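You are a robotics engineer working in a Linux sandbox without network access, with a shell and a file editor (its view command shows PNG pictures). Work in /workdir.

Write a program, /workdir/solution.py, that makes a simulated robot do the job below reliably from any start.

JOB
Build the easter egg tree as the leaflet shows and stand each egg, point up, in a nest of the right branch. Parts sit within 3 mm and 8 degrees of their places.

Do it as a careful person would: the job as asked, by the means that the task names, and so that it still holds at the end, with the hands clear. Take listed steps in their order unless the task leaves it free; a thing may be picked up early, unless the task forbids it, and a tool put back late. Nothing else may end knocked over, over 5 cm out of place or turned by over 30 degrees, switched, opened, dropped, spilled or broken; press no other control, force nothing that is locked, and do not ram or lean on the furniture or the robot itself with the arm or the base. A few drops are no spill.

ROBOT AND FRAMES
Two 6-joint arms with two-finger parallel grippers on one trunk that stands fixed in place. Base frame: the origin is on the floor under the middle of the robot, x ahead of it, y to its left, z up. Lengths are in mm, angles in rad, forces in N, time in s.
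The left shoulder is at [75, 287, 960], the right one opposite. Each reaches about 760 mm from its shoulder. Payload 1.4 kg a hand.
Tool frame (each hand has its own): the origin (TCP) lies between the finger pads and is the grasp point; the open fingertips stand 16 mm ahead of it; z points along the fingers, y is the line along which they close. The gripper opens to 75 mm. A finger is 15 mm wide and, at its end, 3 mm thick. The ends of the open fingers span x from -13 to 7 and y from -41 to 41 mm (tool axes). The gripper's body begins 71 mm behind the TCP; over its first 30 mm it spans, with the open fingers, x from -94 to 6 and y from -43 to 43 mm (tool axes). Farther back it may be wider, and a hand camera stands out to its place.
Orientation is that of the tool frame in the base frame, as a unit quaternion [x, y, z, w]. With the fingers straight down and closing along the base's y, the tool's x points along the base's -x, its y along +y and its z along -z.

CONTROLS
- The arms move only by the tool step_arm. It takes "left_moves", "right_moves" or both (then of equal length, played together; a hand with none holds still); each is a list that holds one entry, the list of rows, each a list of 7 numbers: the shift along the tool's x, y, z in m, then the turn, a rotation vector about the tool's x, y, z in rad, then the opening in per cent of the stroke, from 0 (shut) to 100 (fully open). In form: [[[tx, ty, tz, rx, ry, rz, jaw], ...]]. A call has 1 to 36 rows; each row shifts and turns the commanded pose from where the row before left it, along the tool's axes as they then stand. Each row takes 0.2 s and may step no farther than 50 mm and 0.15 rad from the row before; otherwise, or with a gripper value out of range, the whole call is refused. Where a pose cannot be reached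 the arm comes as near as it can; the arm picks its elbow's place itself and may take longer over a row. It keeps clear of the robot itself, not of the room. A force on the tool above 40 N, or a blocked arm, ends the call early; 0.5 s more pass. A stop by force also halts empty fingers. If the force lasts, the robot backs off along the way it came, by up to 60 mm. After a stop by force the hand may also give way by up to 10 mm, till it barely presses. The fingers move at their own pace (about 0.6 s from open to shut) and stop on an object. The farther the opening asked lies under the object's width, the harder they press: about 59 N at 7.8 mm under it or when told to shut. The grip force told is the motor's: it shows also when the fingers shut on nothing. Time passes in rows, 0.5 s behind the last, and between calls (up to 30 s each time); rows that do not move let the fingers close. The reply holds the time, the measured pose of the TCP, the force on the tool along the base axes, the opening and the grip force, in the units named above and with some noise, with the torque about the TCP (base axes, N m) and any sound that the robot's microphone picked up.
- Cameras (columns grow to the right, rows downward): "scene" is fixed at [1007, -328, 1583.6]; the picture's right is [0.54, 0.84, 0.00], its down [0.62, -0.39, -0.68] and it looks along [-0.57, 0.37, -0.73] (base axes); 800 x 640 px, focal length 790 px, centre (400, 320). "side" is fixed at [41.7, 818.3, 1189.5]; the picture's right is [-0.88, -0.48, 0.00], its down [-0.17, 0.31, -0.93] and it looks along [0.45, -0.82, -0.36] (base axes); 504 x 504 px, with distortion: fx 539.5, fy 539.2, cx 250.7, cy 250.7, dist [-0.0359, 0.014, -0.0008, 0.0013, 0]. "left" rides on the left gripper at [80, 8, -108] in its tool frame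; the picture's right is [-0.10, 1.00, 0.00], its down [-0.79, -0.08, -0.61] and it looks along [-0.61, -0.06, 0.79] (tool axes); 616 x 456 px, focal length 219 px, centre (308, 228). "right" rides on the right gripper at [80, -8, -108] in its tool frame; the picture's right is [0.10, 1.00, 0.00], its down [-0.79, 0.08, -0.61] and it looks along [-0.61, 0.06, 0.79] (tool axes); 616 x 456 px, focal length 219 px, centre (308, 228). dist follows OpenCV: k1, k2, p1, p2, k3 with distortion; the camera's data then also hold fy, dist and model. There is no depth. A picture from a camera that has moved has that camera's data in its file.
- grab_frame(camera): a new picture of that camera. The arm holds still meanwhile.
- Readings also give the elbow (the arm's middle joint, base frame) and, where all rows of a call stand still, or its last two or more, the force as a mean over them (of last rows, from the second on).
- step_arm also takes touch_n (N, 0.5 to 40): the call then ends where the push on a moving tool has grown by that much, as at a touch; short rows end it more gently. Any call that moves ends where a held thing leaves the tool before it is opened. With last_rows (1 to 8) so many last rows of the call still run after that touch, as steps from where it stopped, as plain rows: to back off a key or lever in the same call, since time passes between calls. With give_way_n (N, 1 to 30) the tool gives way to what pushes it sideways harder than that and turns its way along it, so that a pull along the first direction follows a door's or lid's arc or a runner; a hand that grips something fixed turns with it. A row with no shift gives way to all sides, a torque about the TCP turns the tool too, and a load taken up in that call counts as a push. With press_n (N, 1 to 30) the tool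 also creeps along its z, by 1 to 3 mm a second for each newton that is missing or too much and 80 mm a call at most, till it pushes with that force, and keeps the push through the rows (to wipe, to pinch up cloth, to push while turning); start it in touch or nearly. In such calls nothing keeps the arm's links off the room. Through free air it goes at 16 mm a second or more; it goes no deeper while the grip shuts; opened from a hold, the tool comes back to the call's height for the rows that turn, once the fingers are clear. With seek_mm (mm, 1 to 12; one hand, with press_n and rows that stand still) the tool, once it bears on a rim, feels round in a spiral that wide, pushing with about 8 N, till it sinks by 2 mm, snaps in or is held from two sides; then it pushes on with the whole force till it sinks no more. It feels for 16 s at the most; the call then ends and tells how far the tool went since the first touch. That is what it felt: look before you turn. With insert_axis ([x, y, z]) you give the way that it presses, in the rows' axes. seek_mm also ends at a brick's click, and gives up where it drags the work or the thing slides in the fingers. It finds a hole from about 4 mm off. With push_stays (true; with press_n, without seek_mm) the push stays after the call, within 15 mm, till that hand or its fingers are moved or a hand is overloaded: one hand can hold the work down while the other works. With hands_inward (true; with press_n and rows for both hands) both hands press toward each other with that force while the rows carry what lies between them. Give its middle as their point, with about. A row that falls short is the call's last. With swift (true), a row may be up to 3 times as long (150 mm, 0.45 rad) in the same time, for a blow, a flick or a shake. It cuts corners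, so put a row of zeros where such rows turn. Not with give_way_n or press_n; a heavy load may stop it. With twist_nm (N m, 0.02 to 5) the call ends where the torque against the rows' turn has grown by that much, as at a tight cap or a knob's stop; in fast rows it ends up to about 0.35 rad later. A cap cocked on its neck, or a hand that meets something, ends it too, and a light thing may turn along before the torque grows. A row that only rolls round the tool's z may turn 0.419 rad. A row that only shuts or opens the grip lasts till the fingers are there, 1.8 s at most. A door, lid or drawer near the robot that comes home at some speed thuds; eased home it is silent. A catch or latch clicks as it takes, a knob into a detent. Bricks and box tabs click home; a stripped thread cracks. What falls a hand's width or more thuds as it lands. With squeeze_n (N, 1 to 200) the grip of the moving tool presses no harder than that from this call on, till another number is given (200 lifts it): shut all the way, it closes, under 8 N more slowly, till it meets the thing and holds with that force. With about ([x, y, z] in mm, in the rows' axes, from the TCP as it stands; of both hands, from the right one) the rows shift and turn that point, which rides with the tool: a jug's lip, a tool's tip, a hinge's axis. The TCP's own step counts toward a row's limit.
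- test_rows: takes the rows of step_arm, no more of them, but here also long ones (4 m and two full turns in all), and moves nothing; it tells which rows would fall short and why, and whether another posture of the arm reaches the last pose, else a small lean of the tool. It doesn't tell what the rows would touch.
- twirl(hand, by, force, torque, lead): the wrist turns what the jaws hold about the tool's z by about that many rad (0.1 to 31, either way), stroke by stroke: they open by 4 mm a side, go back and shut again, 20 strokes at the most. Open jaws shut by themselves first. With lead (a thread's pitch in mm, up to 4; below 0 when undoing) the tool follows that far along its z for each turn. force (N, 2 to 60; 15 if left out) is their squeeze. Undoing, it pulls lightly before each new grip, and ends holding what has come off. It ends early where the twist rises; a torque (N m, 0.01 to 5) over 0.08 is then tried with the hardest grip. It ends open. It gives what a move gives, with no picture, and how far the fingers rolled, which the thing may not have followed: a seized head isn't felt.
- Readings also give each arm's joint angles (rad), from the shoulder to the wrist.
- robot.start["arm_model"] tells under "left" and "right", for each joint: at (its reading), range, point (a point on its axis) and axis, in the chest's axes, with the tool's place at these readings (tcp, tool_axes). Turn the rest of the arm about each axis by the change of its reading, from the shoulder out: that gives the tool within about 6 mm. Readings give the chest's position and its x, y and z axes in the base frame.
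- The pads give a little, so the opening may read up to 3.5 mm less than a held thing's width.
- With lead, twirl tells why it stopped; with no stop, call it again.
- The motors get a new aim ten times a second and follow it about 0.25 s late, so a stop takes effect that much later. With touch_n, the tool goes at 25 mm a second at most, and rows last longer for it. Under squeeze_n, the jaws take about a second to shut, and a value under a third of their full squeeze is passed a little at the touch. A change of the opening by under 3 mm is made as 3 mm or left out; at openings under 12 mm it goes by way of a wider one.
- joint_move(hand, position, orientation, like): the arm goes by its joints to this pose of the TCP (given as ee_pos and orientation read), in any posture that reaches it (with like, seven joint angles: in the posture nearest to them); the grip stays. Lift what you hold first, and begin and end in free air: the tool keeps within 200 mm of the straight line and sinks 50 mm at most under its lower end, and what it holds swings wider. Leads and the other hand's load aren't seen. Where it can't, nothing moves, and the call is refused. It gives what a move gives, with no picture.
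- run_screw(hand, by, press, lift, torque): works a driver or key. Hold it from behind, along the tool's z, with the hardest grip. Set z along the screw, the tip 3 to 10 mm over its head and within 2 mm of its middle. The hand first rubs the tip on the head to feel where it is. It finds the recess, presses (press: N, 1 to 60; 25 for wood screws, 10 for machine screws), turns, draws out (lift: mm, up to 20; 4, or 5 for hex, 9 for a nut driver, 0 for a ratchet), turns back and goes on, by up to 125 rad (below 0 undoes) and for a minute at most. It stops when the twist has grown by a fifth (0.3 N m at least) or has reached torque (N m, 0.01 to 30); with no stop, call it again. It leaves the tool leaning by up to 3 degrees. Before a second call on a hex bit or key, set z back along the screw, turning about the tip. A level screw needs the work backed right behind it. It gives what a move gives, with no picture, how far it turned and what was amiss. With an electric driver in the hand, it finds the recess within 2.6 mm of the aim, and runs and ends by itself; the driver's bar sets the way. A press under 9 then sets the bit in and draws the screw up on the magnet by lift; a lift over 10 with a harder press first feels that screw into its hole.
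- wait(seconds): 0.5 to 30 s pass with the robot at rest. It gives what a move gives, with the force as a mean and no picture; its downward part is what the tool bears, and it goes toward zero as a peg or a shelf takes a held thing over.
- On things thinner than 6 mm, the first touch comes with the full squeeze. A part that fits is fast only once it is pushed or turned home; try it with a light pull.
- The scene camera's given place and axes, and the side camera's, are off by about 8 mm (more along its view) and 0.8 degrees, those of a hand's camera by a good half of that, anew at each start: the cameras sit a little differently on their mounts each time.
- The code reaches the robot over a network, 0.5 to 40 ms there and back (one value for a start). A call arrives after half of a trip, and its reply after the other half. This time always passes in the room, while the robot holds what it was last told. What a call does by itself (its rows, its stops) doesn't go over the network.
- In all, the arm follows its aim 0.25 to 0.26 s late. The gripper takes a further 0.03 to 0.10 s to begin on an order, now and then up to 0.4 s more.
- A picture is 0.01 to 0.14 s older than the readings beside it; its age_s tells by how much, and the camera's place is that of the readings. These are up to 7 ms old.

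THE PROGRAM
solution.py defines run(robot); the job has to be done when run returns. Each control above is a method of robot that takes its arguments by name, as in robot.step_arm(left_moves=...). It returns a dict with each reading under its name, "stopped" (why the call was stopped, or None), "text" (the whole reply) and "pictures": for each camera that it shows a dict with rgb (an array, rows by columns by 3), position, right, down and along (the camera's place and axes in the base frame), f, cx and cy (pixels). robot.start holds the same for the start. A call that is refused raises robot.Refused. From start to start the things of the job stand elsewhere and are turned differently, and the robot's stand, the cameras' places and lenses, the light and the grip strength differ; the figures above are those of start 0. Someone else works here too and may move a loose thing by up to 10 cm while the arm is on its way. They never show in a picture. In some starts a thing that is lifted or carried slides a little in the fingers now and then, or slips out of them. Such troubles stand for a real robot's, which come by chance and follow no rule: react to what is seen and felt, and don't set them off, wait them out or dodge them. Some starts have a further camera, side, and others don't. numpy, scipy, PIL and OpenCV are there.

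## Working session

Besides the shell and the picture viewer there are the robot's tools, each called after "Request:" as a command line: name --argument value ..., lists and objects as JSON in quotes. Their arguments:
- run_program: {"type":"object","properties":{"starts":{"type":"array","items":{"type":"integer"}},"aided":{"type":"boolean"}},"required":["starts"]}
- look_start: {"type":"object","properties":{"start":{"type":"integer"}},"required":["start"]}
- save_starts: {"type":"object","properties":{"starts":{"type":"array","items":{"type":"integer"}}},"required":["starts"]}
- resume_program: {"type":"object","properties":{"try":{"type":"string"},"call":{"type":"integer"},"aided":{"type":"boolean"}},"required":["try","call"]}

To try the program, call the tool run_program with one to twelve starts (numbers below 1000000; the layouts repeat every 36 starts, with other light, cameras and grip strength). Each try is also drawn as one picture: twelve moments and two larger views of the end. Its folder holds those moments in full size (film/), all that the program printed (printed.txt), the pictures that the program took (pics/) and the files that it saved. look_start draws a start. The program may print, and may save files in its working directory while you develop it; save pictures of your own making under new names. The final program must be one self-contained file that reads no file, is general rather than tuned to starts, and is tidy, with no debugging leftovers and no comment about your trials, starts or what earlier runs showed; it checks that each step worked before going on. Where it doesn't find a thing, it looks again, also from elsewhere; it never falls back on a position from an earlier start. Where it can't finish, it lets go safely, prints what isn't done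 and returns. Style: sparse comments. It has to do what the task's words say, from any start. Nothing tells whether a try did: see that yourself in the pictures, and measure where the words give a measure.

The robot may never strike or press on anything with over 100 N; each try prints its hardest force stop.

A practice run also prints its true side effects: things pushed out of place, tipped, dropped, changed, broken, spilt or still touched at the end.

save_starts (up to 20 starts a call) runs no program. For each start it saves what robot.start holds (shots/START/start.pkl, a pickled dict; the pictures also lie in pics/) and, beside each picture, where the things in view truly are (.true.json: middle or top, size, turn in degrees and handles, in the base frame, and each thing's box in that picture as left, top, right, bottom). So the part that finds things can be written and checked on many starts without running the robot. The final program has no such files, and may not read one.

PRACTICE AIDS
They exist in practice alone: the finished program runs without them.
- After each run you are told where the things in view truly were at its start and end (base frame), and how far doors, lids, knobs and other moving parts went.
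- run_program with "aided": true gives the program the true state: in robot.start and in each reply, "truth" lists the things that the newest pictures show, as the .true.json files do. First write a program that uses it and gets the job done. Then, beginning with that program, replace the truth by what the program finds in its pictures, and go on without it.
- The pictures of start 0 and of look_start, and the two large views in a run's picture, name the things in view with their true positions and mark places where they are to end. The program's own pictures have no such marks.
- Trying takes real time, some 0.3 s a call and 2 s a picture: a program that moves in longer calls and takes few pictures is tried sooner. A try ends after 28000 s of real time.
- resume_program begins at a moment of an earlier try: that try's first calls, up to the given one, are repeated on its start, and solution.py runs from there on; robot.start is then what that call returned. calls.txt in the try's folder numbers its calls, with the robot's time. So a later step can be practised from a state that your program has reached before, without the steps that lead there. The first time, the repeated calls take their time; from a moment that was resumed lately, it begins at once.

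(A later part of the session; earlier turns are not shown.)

Request:
run_program --starts '[0]' --aided true

```text
start 0: the program ran to its end; ended at 42 s after 45 calls; force stops 0; side effects: none; picture: runs/003_start0/film.png
truly, at the start (base frame, mm): trunk piece middle [317.0, -25.0, 783.0], turned 142.0 degrees; long branch middle [520.0, 285.0, 760.0], turned -90.0 degrees; red easter egg middle [520.0, -115.0, 779.0], turned -90.0 degrees; red easter egg middle [440.0, -115.0, 779.0], turned -90.0 degrees; trunk piece middle [340.0, -127.0, 783.0], turned -90.0 degrees; middle branch middle [440.0, 285.0, 760.0], turned -90.0 degrees; blue easter egg middle [520.0, -190.0, 779.0], turned -90.0 degrees; blue easter egg middle [440.0, -190.0, 779.0], turned -90.0 degrees; trunk piece middle [340.0, -189.0, 783.0], turned -90.0 degrees; short branch middle [360.0, 285.0, 760.0], turned -90.0 degrees; yellow easter egg middle [520.0, -265.0, 779.0], turned -90.0 degrees; yellow easter egg middle [440.0, -265.0, 779.0], turned -90.0 degrees; wooden bird middle [340.0, -260.0, 782.0], turned -90.0 degrees; egg tree foot middle [440.0, 60.0, 773.0], turned -90.0 degrees; pale work board middle [420.0, 60.0, 750.0], turned -90.0 degrees
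truly, at the end (base frame, mm): trunk piece middle [317.0, -25.0, 783.0], turned 142.0 degrees; long branch middle [520.0, 285.0, 760.0], turned -90.0 degrees; red easter egg middle [520.0, -115.0, 779.0], turned -90.0 degrees; red easter egg middle [440.0, -115.0, 779.0], turned -90.0 degrees; trunk piece middle [340.0, -127.0, 783.0], turned -90.0 degrees; middle branch middle [440.0, 285.0, 760.0], turned -90.0 degrees; blue easter egg middle [520.0, -190.0, 779.0], turned -90.0 degrees; blue easter egg middle [440.0, -190.0, 779.0], turned -90.0 degrees; trunk piece middle [340.0, -189.0, 783.0], turned -90.0 degrees; short branch middle [360.0, 285.0, 760.0], turned -90.0 degrees; yellow easter egg middle [520.0, -265.0, 779.0], turned -90.0 degrees; yellow easter egg middle [440.0, -265.0, 779.0], turned -90.0 degrees; wooden bird middle [340.0, -260.0, 782.0], turned -90.0 degrees; egg tree foot middle [440.0, 60.0, 773.0], turned -90.0 degrees; pale work board middle [420.0, 60.0, 750.0], turned -90.0 degrees; egg tree leaflet middle [774.0, 13.0, 873.0], turned -86.0 degrees
 fall short': 'row 1, 2, 3 (row 1: joint 4 at its end (1 is at the shoulder); short by 77.0 mm and 0.0 rad; no clear posture reaches the last pose from here)', 'truth': [{'name': 'trunk piece', 'centre': [317.0, -25.0, 783.0], 'size': [27.0, 27.0, 62.0], 'yaw': 142.0, 'tilt': 0, 'foot_top_z': [752.0, 814.0]}, {'name': 'long branch', 'centre': [520.0, 285.0, 760.0], 'size': [266.0, 46.0, 17.0], 'yaw': -90.0, 'tilt': 0, 'foot_top_z': [752.0, 769.0]}, {'name': 'red easter egg', 'centre': [520.0, -115.0, 779.0], 'size': [42.0, 42.0, 55.0], 'yaw': -90.0, 'tilt': 0, 'foot_top_z': [752.0, 807.0]}, {'name': 'red easter egg', 'centre': [440.0, -115.0, 779.0], 'size': [42.0, 42.0, 55.0], 'yaw': -90.0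, 'tilt': 0, 'foot_top_z': [752.0, 807.0]}, {'name': 'trunk piece', 'centre': [340.0, -127.0, 783.0], 'size': [27.0, 27.0, 62.0], 'yaw': -90.0, 'tilt': 0, 'foot_top_z': [752.0, 814.0]}, {'name': 'middle branch', 'centre': [440.0, 285.0, 760.0], 'size': [216.0, 46.0, 17.0], 'yaw': -90.0, 'tilt': 0, 'foot_top_z': [752.0, 769.0]}, {'name': 'blue easter egg', 'centre': [520.0, -190.0, 779.0], 'size': [42.0, 42.0, 55.0], 'yaw': -90.0, 'tilt': 0, 'foot_top_z': [752.0, 807.0]}, {'name': 'blue easter egg', 'centre': [440.0, -190.0, 779.0], 'size': [42.0, 42.0, 55.0], 'yaw': -90.0, 'tilt': 0, 'foot_top_z': [752.0, 807.0]}, {'name': 'trunk piece', 'centre': [340.0, -189.0, 783.0], 'size': [27.0, 27.0, 62.0], 'yaw': -90.0, 'tilt': 0, 'foot_top_z': [752.0, 814.0]}, {'name': 'short branch', 'centre': [360.0, 285.0, 760.0], 'size': [160.0, 46.0, 17.0], 'yaw': -90.0, 'tilt': 0, 'foot_top_z': [752.0, 769.0]}, {'name': 'yellow easter egg', 'centre': [520.0, -265.0, 779.0], 'size': [42.0, 42.0, 55.0], 'yaw': -90.0, 'tilt': 0, 'foot_top_z': [752.0, 807.0]}, {'name': 'yellow easter egg', 'centre': [440.0, -265.0, 779.0], 'size': [42.0, 42.0, 55.0], 'yaw': -90.0, 'tilt': 0, 'foot_top_z': [752.0, 807.0]}, {'name': 'wooden bird', 'centre': [340.0, -260.0, 782.0], 'size': [27.0, 60.0, 59.0], 'yaw': -90.0, 'tilt': 0, 'foot_top_z': [752.0, 811.0]}, {'name': 'egg tree foot', 'centre': [440.0, 60.0, 773.0], 'size': [120.0, 120.0, 42.0], 'yaw': -90.0, 'tilt': 0, 'foot_top_z': [752.0, 794.0]}, {'name': 'pale work board', 'centre': [420.0, 60.0, 750.0], 'size': [740.0, 300.0, 20.0], 'yaw': -90.0, 'tilt': 0, 'foot_top_z': [740.0, 760.0]}, {'name': 'egg tree leaflet', 'centre': [774.0, 13.0, 873.0], 'size': [420.0, 193.0, 265.0], 'yaw': -86.0, 'tilt': 0, 'foot_top_z': [740.0, 1005.0]}], 'pictures': {}}
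```

```bash
cd /workdir; ls runs/003_start0 runs/003_start0/*/; cut -c1-260 runs/003_start0/printed.txt | head -120; head -20 runs/003_start0/calls.txt | cut -c1-200
```

```text
runs/003_start0:
calls.txt
film
film.png
log.pkl
pics
printed.txt
solution.py

runs/003_start0/film/:
00_0s.png
01_5s.png
02_12s.png
03_12s.png
04_18s.png
05_23s.png
06_31s.png
07_36s.png
08_42s.png
09_42s.png
10_42s.png
11_42s.png

runs/003_start0/pics/:
000_left.json
000_left.png
000_right.json
000_right.png
000_scene.json
000_scene.png
000_side.json
000_side.png
008_left.json
008_left.png
010_left.json
010_left.png
012_left.json
012_left.png
014_left.json
014_left.png
017_left.json
017_left.png
019_left.json
019_left.png
021_left.json
021_left.png
025_left.json
025_left.png
028_left.json
028_left.png
031_left.json
031_left.png
034_left.json
034_left.png
037_right.json
037_right.png
039_right.json
039_right.png
041_right.json
041_right.png
044_right.json
044_right.png
046_right.json
046_right.png
050_right.json
050_right.png
051_scene.json
051_scene.png
still t 0.8 real 1.6 cmd [ 261.5   87.4 1011. ] err [ 0.1  0.2 -0.1] [-0.   -0.    0.11] F [-0.8  0.3 -1.1] w 74.9 None []
time: 0.8
left_ee_pos: [261.6, 87.6, 1010.9]
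left_orientation: [0.004, 1.0, 0.005, 0.004]
left_contact_force: [-0.8, 0.3, -1.1]
left_mean force: [0.12, -0.05, 0.31]
left_wrist_torque: [-0.01, 0.01, 0.05]
left_grip_width: 74.9
left_gripper_force: 0.1
left_joint angles: [0.721, 0.211, 0.0, 1.468, 1.464, 1.583, 0.71]
left_elbow: [117.1, 250.1, 1218.2]
right_ee_pos: [245.7, -482.4, 969.1]
right_orientation: [0.008, 1.0, -0.003, -0.005]
right_contact_force: [0.0, 0.5, -0.9]
right_mean force: [0.04, 0.31, 0.09]
right_wrist_torque: [-0.02, -0.02, -0.01]
right_grip_width: 74.9
right_gripper_force: 0.0
right_joint angles: [-0.667, 0.087, 0.0, 1.78, 1.278, 1.581, -0.653]
right_elbow: [94.0, -327.0, 1223.0]
left joints allow a turn about the tool's z of: [2.967, -1.222]
chest position: [-0.1, 0.1, 960.0]
chest axes: [[1.0, 0.0, 0.0], [0.0, 1.0, 0.0], [0.0, 0.0, 1.0]]
dict_keys(['stopped', 'text', 'time', 'left_ee_pos', 'left_orientation', 'left_contact_force', 'left_mean force', 'left_wrist_torque', 'left_grip_width', 'left_gripper_force', 'left_joint angles', 'left_elbow', 'right_ee_pos', 'right_orientation', 'right_conta
still t 1.5 real 1.4 cmd [ 261.5   87.4 1011. ] err [ 0.1  0.2 -0.1] [-0.   -0.    0.11] F [ 0.  -0.3  0.1] w 74.9 None []
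still t 2.2 real 1.5 cmd [ 261.5   87.4 1011. ] err [ 0.1  0.2 -0.1] [-0.   -0.    0.11] F [-0.4 -0.2 -0.1] w 74.9 None []
a t 4.0 real 3.4 cmd [ 400.  200. 1000.] err [ 0.3 -0.3 -1. ] [ 0.46 -1.03  1.26] F [-7.   2.5 -4.1] w 74.9 None []
still t 4.7 real 1.4 cmd [ 400.  200. 1000.] err [-1.4  0.8 -0.1] [ 0.34 -0.57  0.46] F [-6.8  2.6 -4.3] w 74.9 None []
still t 5.5 real 1.6 cmd [ 400.  200. 1000.] err [-1.3  0.8  0. ] [ 0.34 -0.57  0.46] F [-6.8  1.2 -4.6] w 74.9 None []
look a real 1.4 None
taken
dict_keys(['stopped', 'text', 'taken', 'truth', 'pictures'])
leaf t 7.8 real 4.5 cmd [650. 220. 975.] err [-7.8 -6.2 10.3] [-1.24  1.23 -0.32] F [ 0.6 -0.4  1.5] w 74.9 None []
look leaf real 1.1 None
leaf t 9.2 real 2.6 cmd [650. 110. 975.] err [ 1.3 -3.3  9.6] [-0.76 -1.44 -1.62] F [-11.7   5.   -3.7] w 74.9 None []
look leaf real 1.0 None
leaf t 10.4 real 2.3 cmd [650.   0. 975.] err [-1.6 50.8  1. ] [-0.24 -0.21 -1.38] F [-3.8  0.7 -1.1] w 74.9 None []
look leaf real 0.9 None
leaf t 11.6 real 2.3 cmd [620.   0. 905.] err [ -7.7  60.4 -17.7] [ 1.52  3.33 -0.81] F [ 6.  -3.7  0. ] w 74.9 None []
look leaf real 1.4 None
leaf t 13.0 real 2.7 cmd [620. 110. 905.] err [ -2.3  57.6 -11.9] [0.67 1.59 1.83] F [ 7.9 -1.7  0.4] w 74.9 None []
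look leaf real 0.9 None
leaf t 14.4 real 2.7 cmd [620. 220. 905.] err [ -3.9  57.5 -15.4] [0.26 2.1  1.89] F [ 7.8 -0.5 -0.8] w 74.9 None []
look leaf real 0.9 None
b t 16.5 real 4.7 cmd [450. 100. 950.] err [ 7.  58.2  2.5] [ 0.   -2.98 -1.03] F [-9.2  3.1 -3.5] w 74.9 None []
foot t 17.9 real 2.4 cmd [450.  60. 840.] err [-1.6 60.4 10.9] [ 0.46 -0.23 -0.69] F [1.6 0.3 1.8] w 74.9 None []
look foot real 1.4 None
foot t 18.9 real 1.8 cmd [450.  60. 900.] err [  3.3  58.  -14.1] [ 0.34 -0.34 -0.46] F [-0.5  0.3 -2. ] w 74.9 None []
br t 22.2 real 6.2 cmd [440. 285. 900.] err [-4.7 56.1 -7.6] [ 0.16  1.78 -1.78] F [6.5 2.1 0.5] w 74.9 None []
look br real 1.2 None
br t 23.4 real 2.2 cmd [440. 285. 810.] err [-6.6 56.1  5.7] [ 0.32  1.13 -0.81] F [1.1 0.1 2.2] w 74.9 None []
look br real 1.4 None
br t 24.6 real 2.1 cmd [440. 285. 900.] err [  0.9  57.4 -12.5] [ 0.73 -0.41 -0.65] F [-0.1 -1.7 -1.6] w 74.9 None []
br t 27.9 real 6.1 cmd [440. 285. 830.] err [-1.8 58.6  8.7] [ 0.57 -0.46  2.41] F [-1.2  0.   2. ] w 74.9 None []
look br real 1.0 None
tr t 30.8 real 5.2 cmd [ 340. -190.  950.] err [-8.  -3.4  0.3] [0.11 1.15 1.15] F [-5.3 -1.8 -2.7] w 74.9 None []
look tr real 1.4 None
tr t 32.0 real 2.2 cmd [ 340. -190.  860.] err [-5.2 -1.4  8.5] [0.23 1.15 0.46] F [0.5 0.6 1.9] w 74.9 None []
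look tr real 0.9 None
bird t 33.1 real 2.1 cmd [ 340. -260.  860.] err [-3.1  2.4 -3. ] [ 0.11  1.72 -1.72] F [ 6.3  0.7 -0.8] w 74.9 None []
look bird real 0.9 None
bird t 36.1 real 5.9 cmd [ 340. -280.  860.] err [-3.8 -1.6 -2.6] [-0.02  1.63 -2.75] F [4.5 0.1 0.2] w 74.9 None []
look bird real 1.4 None
bird t 37.5 real 2.6 cmd [ 340. -330.  860.] err [-3.9 -5.2 -1.8] [-2.57  0.46 -2.47] F [-3.8  1.9  0. ] w 74.9 None []
look bird real 1.2 None
egg t 41.0 real 6.7 cmd [ 440. -190.  900.] err [ 0.3 -1.5  2. ] [ 1.15 -1.15  1.37] F [-8.5 -2.9 -2.2] w 74.9 None []
egg t 41.9 real 2.3 cmd [ 440. -190.  850.] err [-3.6 -2.1  9.2] [0.46 0.57 0.69] F [ 1.8 -0.6  1.4] w 74.9 None []
look egg real 1.4 None
look scene real 1.0 None
{'stopped': None, 'text': 'right hand would fall short: row 1, 2, 3 (row 1: joint 4 at its end (1 is at the shoulder); short by 77.0 mm and 0.0 rad; no clear posture reaches the last pose from here)', 'right hand would fall short': 'row 1, 2, 3 (row 1: joint 4
1 0.8 s step_arm
2 1.5 s step_arm
3 2.2 s step_arm
4 4.0 s step_arm
5 4.7 s step_arm
6 5.5 s step_arm
7 5.5 s grab_frame
8 7.8 s step_arm
9 7.9 s grab_frame
10 9.2 s step_arm
11 9.3 s grab_frame
12 10.4 s step_arm
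13 10.4 s grab_frame
14 11.6 s step_arm
15 11.6 s grab_frame
16 13.0 s step_arm
17 13.0 s grab_frame
18 14.4 s step_arm
19 14.4 s grab_frame
20 16.5 s step_arm
```

View /workdir/runs/003_start0/film.png

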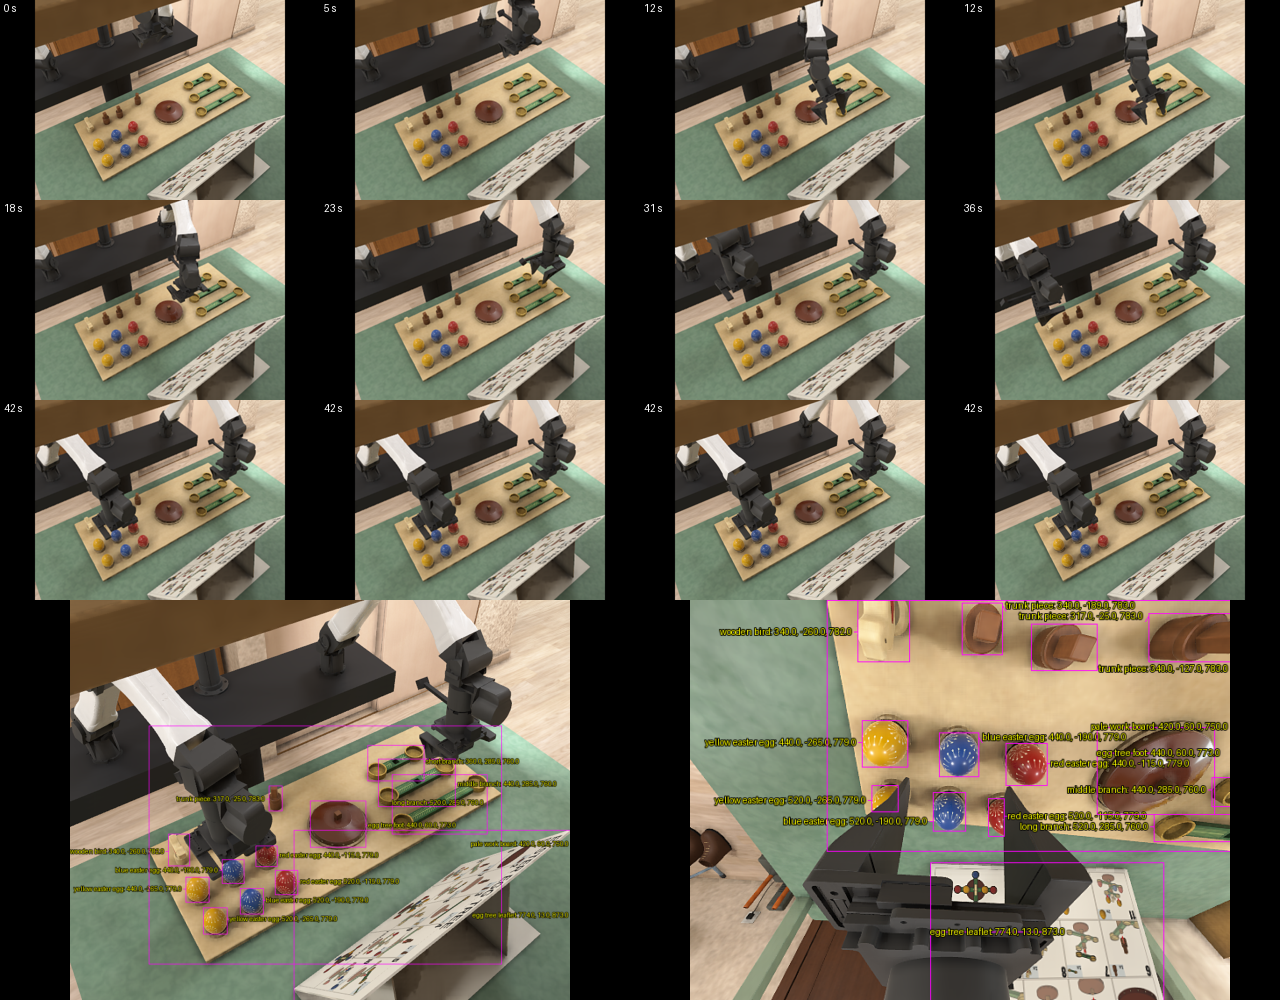

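```bash
cd /workdir; cat > dev/mont.py <<'E'
import sys
from PIL import Image, ImageDraw
def mont(files,out,cols=2,scale=1.0,crop=None,rot=0):
    ims=[]
    for f in files:
        a=Image.open(f).convert('RGB')
        if crop: a=a.crop(crop)
        if rot: a=a.rotate(rot,expand=True)
        a=a.resize((int(a.width*scale),int(a.height*scale)),Image.LANCZOS)
        ImageDraw.Draw(a).text((3,3),f.split('/')[-1],fill=(255,0,255))
        ims.append(a)
    w=max(a.width for a in ims);h=max(a.height for a in ims)
    M=Image.new('RGB',(w*cols,h*((len(ims)+cols-1)//cols)))
    for i,a in enumerate(ims): M.paste(a,((i%cols)*w,(i//cols)*h))
    M.save(out)
if __name__=='__main__':
    import argparse
    p=argparse.ArgumentParser();p.add_argument('files',nargs='+');p.add_argument('-o',default='/workdir/dev/a.png');p.add_argument('-c',type=int,default=2);p.add_argument('-s',type=float,default=1);p.add_argument('-b',type=int,nargs=4);p.add_argument('-r',type=int,default=0)
    a=p.parse_args();mont(a.files,a.o,a.c,a.s,a.b,a.r)
E
cd runs/003_start0/pics; python3 /workdir/dev/mont.py 012_left.png 014_left.png 017_left.png 019_left.png -c 2 -s 1.6 -r 180
```

```text
(no output)
```

View /workdir/dev/a.png

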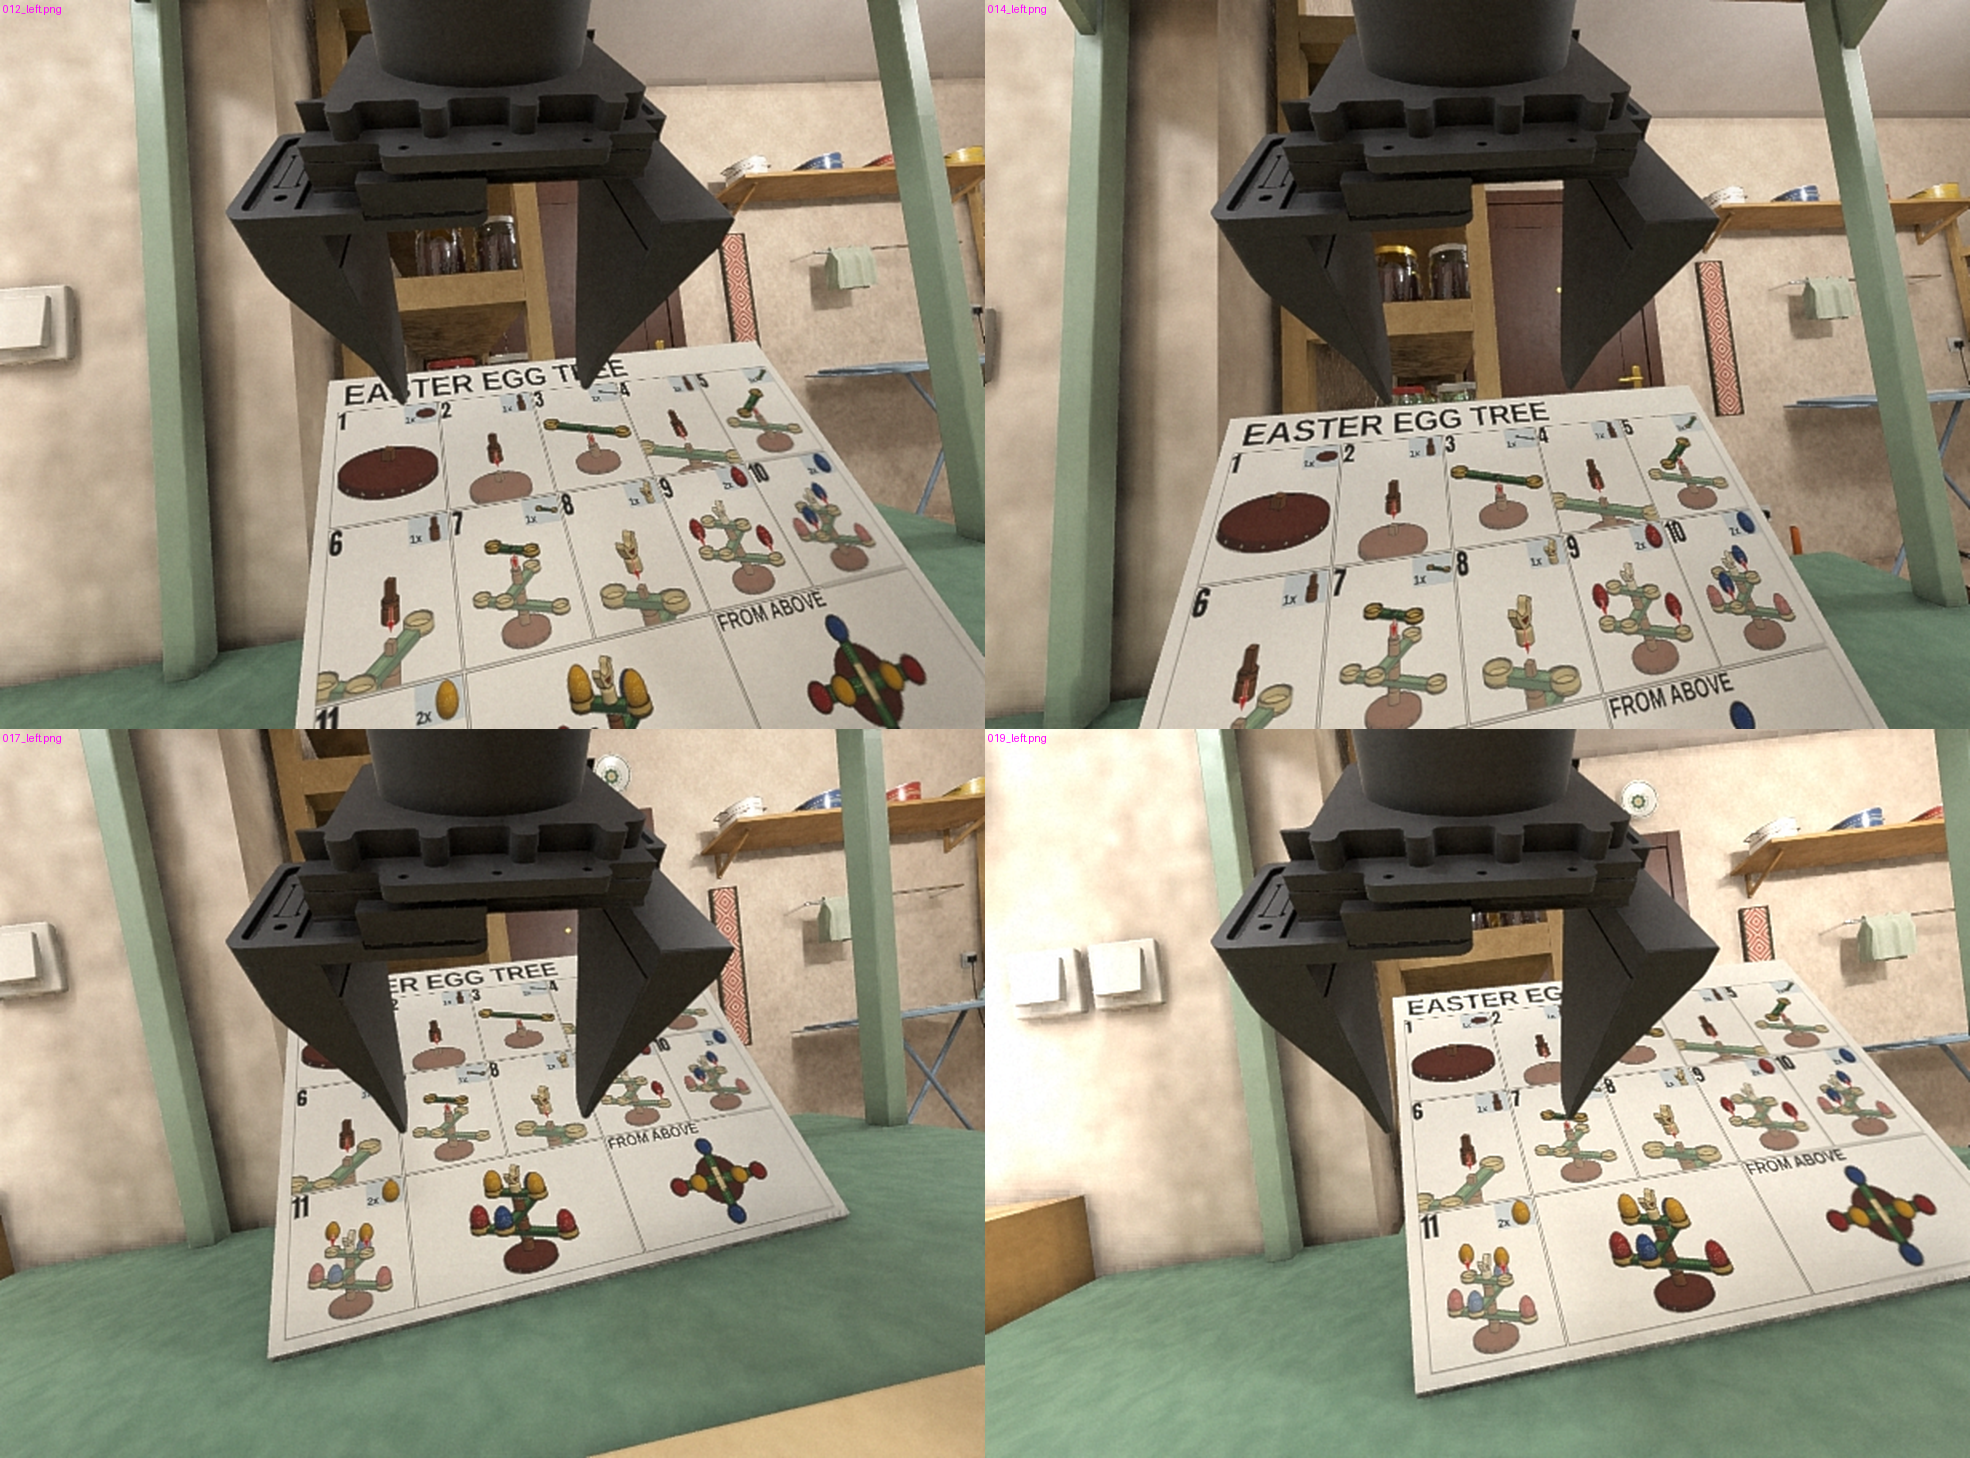

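```bash
cd /workdir/runs/003_start0/pics; python3 /workdir/dev/mont.py 025_left.png 031_left.png 039_right.png 041_right.png 044_right.png 046_right.png -c 2 -s 1.6 -b 0 0 616 300
```

```text
(no output)
```

View /workdir/dev/a.png

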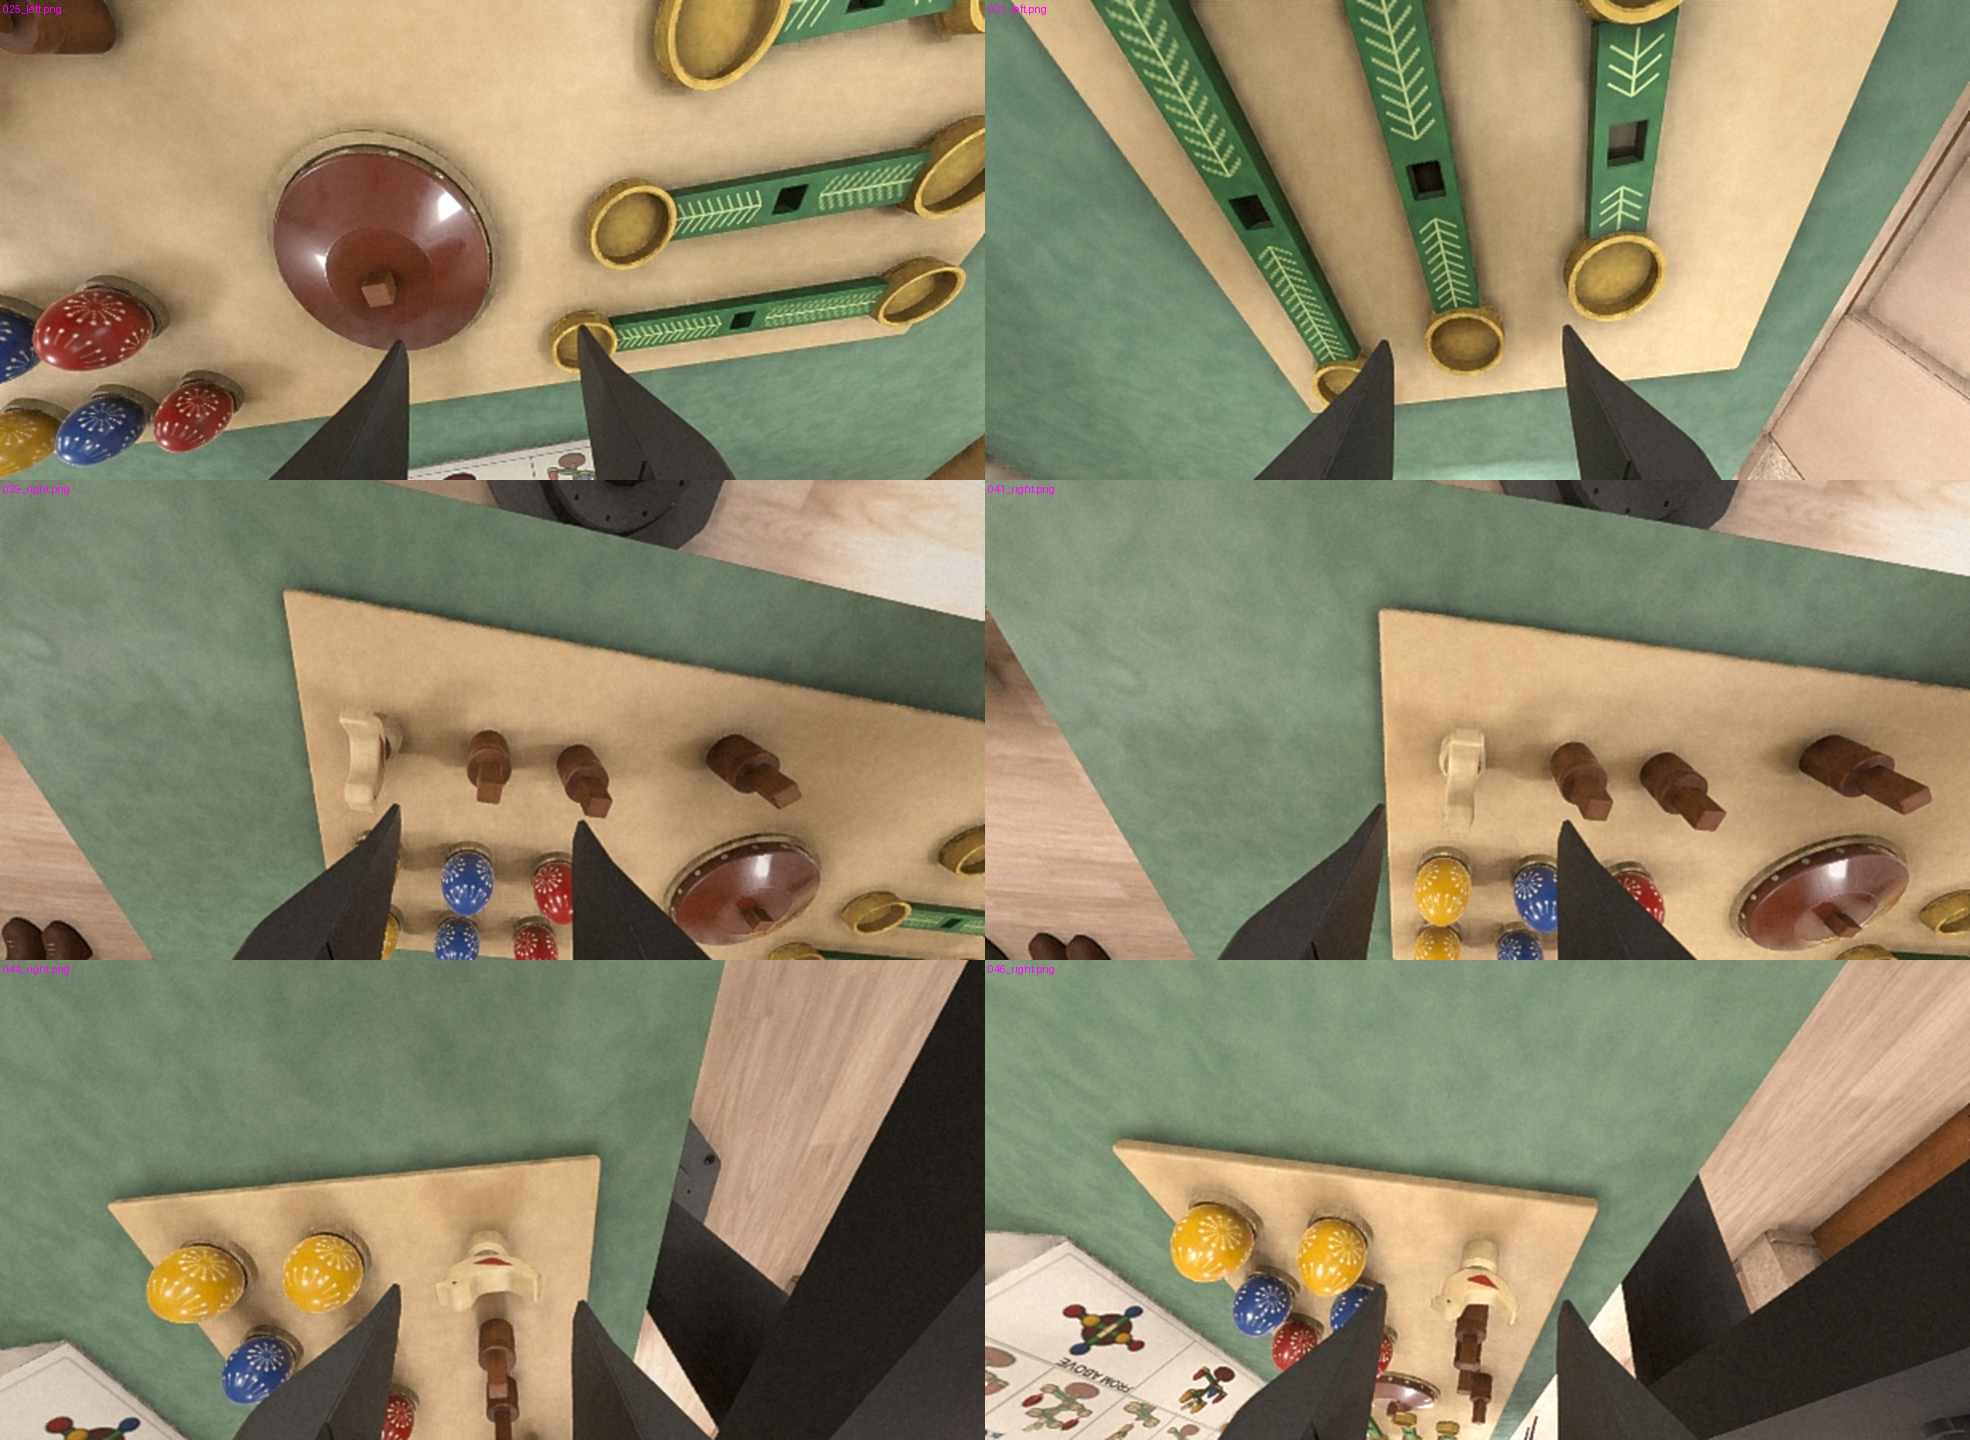

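```bash
cd /workdir; cat > dev/fk.py <<'E'
import pickle,numpy as np
from scipy.spatial.transform import Rotation as Rot
np.set_printoptions(precision=2,suppress=True,linewidth=200)
L=pickle.load(open('runs/003_start0/log.pkl','rb'))
am=L[0]['arm_model']
def fk(m,q):
    R=np.eye(3);t=np.zeros(3)
    for i in range(7):
        a=np.array(m['axis'][i]);p=np.array(m['point'][i])
        if not a.any(): continue
        Ri=Rot.from_rotvec(a/np.linalg.norm(a)*(q[i]-m['at'][i])).as_matrix()
        t=t+R@(p-Ri@p);R=R@Ri
    return R@np.array(m['tcp'])+t+[0,0,960],R@np.array(m['tool_axes']).T
for r in L:
    if 'cp' not in r: continue
    h=r['hand'];q=r[h+'_joint angles'];p,R=fk(am[h],q)
    mR=Rot.from_quat(r[h+'_orientation']).as_matrix()
    print(h,r['tag'],np.array(q),p-r[h+'_ee_pos'],np.degrees(Rot.from_matrix(R@mR.T).as_rotvec()),[k for k in r if 'short' in k or 'note' in k])
print(L[12]['text'])
print(L[0]['truth'][0] if 'truth' in L[0] else None)
for s in range(4):
    m=pickle.load(open(f'shots/{s}/start.pkl','rb'))['arm_model']
    for h in m:
        P=np.array(m[h]['point']);T=np.array(m[h]['tool_axes']);tcp=np.array(m[h]['tcp'])
        a5=np.array(m[h]['axis'][5]);W=P[5]+a5*((P[6]-P[5])@a5)
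        print(h,np.linalg.norm((P[1]-P[0])[:2]).round(1),np.linalg.norm(P[3]-P[1]).round(1),np.linalg.norm(P[4]-P[3]).round(1),np.linalg.norm(W-P[4]).round(1),T@(W-tcp),T@(P[6]-tcp),T@np.array(m[h]['axis'][6]))
E
python3 dev/fk.py
```

```text
left still [0.72 0.21 0.   1.47 1.46 1.58 0.71] [-0.08 -0.17 -0.12] [ 0.    0.06 -0.17] []
left still [0.72 0.21 0.   1.47 1.46 1.58 0.71] [-0.08 -0.17 -0.12] [ 0.    0.06 -0.17] []
left still [0.72 0.21 0.   1.47 1.46 1.58 0.71] [-0.08 -0.17 -0.12] [ 0.    0.06 -0.17] []
left a [0.26 0.5  0.   1.12 1.51 1.58 0.28] [0.25 0.23 0.02] [ 0.09 -0.05  0.07] []
left still [0.26 0.5  0.   1.12 1.52 1.58 0.27] [-0.14 -0.11 -0.09] [0.07 0.07 0.01] []
left still [0.26 0.5  0.   1.12 1.52 1.58 0.27] [-0.24 -0.11 -0.19] [0.07 0.07 0.01] []
left leaf [0.17 0.68 0.   1.09 0.53 1.68 0.12] [ 0.06 -0.45  0.61] [-0.02 -0.13 -0.03] []
left leaf [0.37 0.84 0.   0.83 0.59 1.83 0.23] [0.06 0.09 0.15] [ 0.01 -0.09 -0.06] []
left leaf [0.47 1.12 0.   0.32 0.88 1.9  0.3 ] [0.07 0.12 0.3 ] [-0.05 -0.01 -0.04] []
left leaf [0.48 0.87 0.   1.11 0.41 1.92 0.32] [-0.15  0.03 -0.09] [-0.02  0.03  0.04] []
left leaf [0.29 0.69 0.   1.43 0.2  1.81 0.21] [ 0.16 -0.4   0.93] [-0.07 -0.08 -0.18] []
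left leaf [0.06 0.62 0.   1.56 0.13 1.64 0.06] [ 0.02 -0.6  -0.1 ] [ 0.03  0.07 -0.07] []
left b [0.32 0.77 0.   0.87 1.46 1.59 0.3 ] [-0.07 -0.17 -0.38] [ 0.04  0.04 -0.03] []
left foot [0.4  0.86 0.   1.12 1.17 1.58 0.39] [-0.21  0.07 -0.17] [0.08 0.15 0.  ] []
left foot [0.4  0.87 0.   0.96 1.31 1.58 0.39] [-0.01  0.19 -0.36] [ 0.11  0.05 -0.05] []
left br [-0.22  0.51  0.    1.54  1.13  1.58  1.32] [0.15 0.2  0.02] [ 0.02 -0.01 -0.04] []
left br [-0.22  0.59  0.    1.73  0.84  1.58  1.34] [-0.06  0.33  0.08] [0.01 0.02 0.02] []
left br [-0.22  0.49  0.    1.57  1.06  1.58  1.34] [0.63 0.05 0.05] [-0.02 -0.06 -0.08] []
left br [-0.1   0.68  0.    1.48  0.97  1.58 -0.06] [-0.18  0.43 -0.  ] [-0.01  0.    0.12] []
right tr [0.32 0.26 0.   1.66 1.25 1.56 0.3 ] [-0.07 -0.18 -0.01] [ 0.02  0.07 -0.07] []
right tr [0.33 0.35 0.   1.87 0.94 1.56 0.32] [-0.3  -0.17  0.15] [-0.1   0.07  0.05] []
right bird [0.13 0.33 0.   1.95 0.89 1.57 0.15] [-0.27  0.23 -0.07] [-0.08  0.05  0.11] []
right bird [ 0.21  0.22  0.    2.09  0.86  1.57 -1.14] [-0.25 -0.19 -0.08] [-0.1   0.08 -0.02] []
right bird [-0.21  0.17  0.    2.13  0.92  1.19 -1.75] [-0.24  0.14 -0.17] [-0.03  0.1   0.03] []
right egg [0.25 0.66 0.   1.26 1.2  1.56 0.22] [-0.4   0.08  0.16] [-0.05 -0.04  0.06] []
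right egg [0.25 0.71 0.   1.35 1.09 1.56 0.24] [ 0.17 -0.11  0.02] [ 0.04 -0.01 -0.01] []
time: 10.4
left_ee_pos: [648.4, 50.8, 976.0]
left_orientation: [0.01, 0.905, -0.007, 0.424]
left_contact_force: [-3.8, 0.7, -1.1]
left_wrist_torque: [-0.05, -0.01, -0.06]
left_grip_width: 74.9
left_gripper_force: 0.0
left_joint angles: [0.466, 1.122, 0.0, 0.316, 0.876, 1.902, 0.297]
left_elbow: [290.2, 184.1, 1073.7]
left hand out of reach, approached as far as the arm can: row 3 (row 3: the arm is stretched; short by 29.0 mm and 0.0 rad)
right_ee_pos: [245.6, -482.5, 969.1]
right_orientation: [0.008, 1.0, -0.003, -0.005]
right_contact_force: [-0.3, 0.0, -0.1]
right_wrist_torque: [-0.01, 0.0, 0.01]
right_grip_width: 74.9
right_gripper_force: 0.1
right_joint angles: [-0.667, 0.087, 0.0, 1.78, 1.278, 1.581, -0.653]
right_elbow: [94.0, -327.0, 1223.0]
left joints allow a turn about the tool's z of: [0.0, -0.175]
chest position: [-0.1, 0.1, 960.0]
chest axes: [[1.0, 0.0, 0.0], [0.0, 1.0, 0.0], [0.0, 0.0, 1.0]]
{'name': 'trunk piece', 'centre': [317.0, -25.0, 783.0], 'size': [27.0, 27.0, 62.0], 'yaw': 142.0, 'tilt': 0, 'foot_top_z': [752.0, 814.0]}
left 20.0 264.0 252.2 74.0 [ -43.98    0.11 -166.25] [ -43.93    0.05 -131.  ] [ 0.  0. -1.]
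right 20.0 264.0 252.2 74.0 [ -44.      0.04 -166.27] [ -43.96    0.   -131.02] [ 0. -0.  1.]
left 20.0 264.0 252.2 74.0 [ -44.     -0.04 -166.26] [ -44.02   -0.03 -130.97] [ 0. -0. -1.]
right 20.0 264.0 252.3 73.9 [ -44.     -0.05 -166.38] [ -43.99   -0.07 -131.02] [-0.  0.  1.]
left 19.9 264.1 252.2 74.1 [ -43.97    0.01 -166.29] [ -44.      0.04 -131.05] [ 0.  0. -1.]
right 20.0 264.0 252.2 74.0 [ -44.01   -0.02 -166.3 ] [ -44.      0.03 -131.01] [-0. -0.  1.]
left 20.0 264.0 252.3 74.0 [ -43.99   -0.04 -166.26] [ -43.99   -0.05 -130.96] [-0.  0. -1.]
right 20.0 264.0 252.3 74.1 [ -43.99   -0.03 -166.25] [ -44.     -0.03 -131.01] [-0.  0.  1.]
```

```bash
cd /workdir/runs/003_start0/pics; python3 - <<'E'
from PIL import Image
items=[('025_left.png',(160,70,320,230)),('039_right.png',(195,120,395,220)),('044_right.png',(255,150,355,290)),('031_left.png',(340,50,440,210)),('046_right.png',(60,95,240,215)),('041_right.png',(490,140,610,290))]
M=Image.new('RGB',(2000,1500))
pos=[(0,0),(800,0),(0,800),(500,800),(1000,500),(1000,1000)]
for (f,b),p in zip(items,pos):
    a=Image.open(f).crop(b); a=a.resize((a.width*5,a.height*5),Image.BICUBIC); M.paste(a,p)
M.save('/workdir/dev/a.png')
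E
```

```text
(no output)
```

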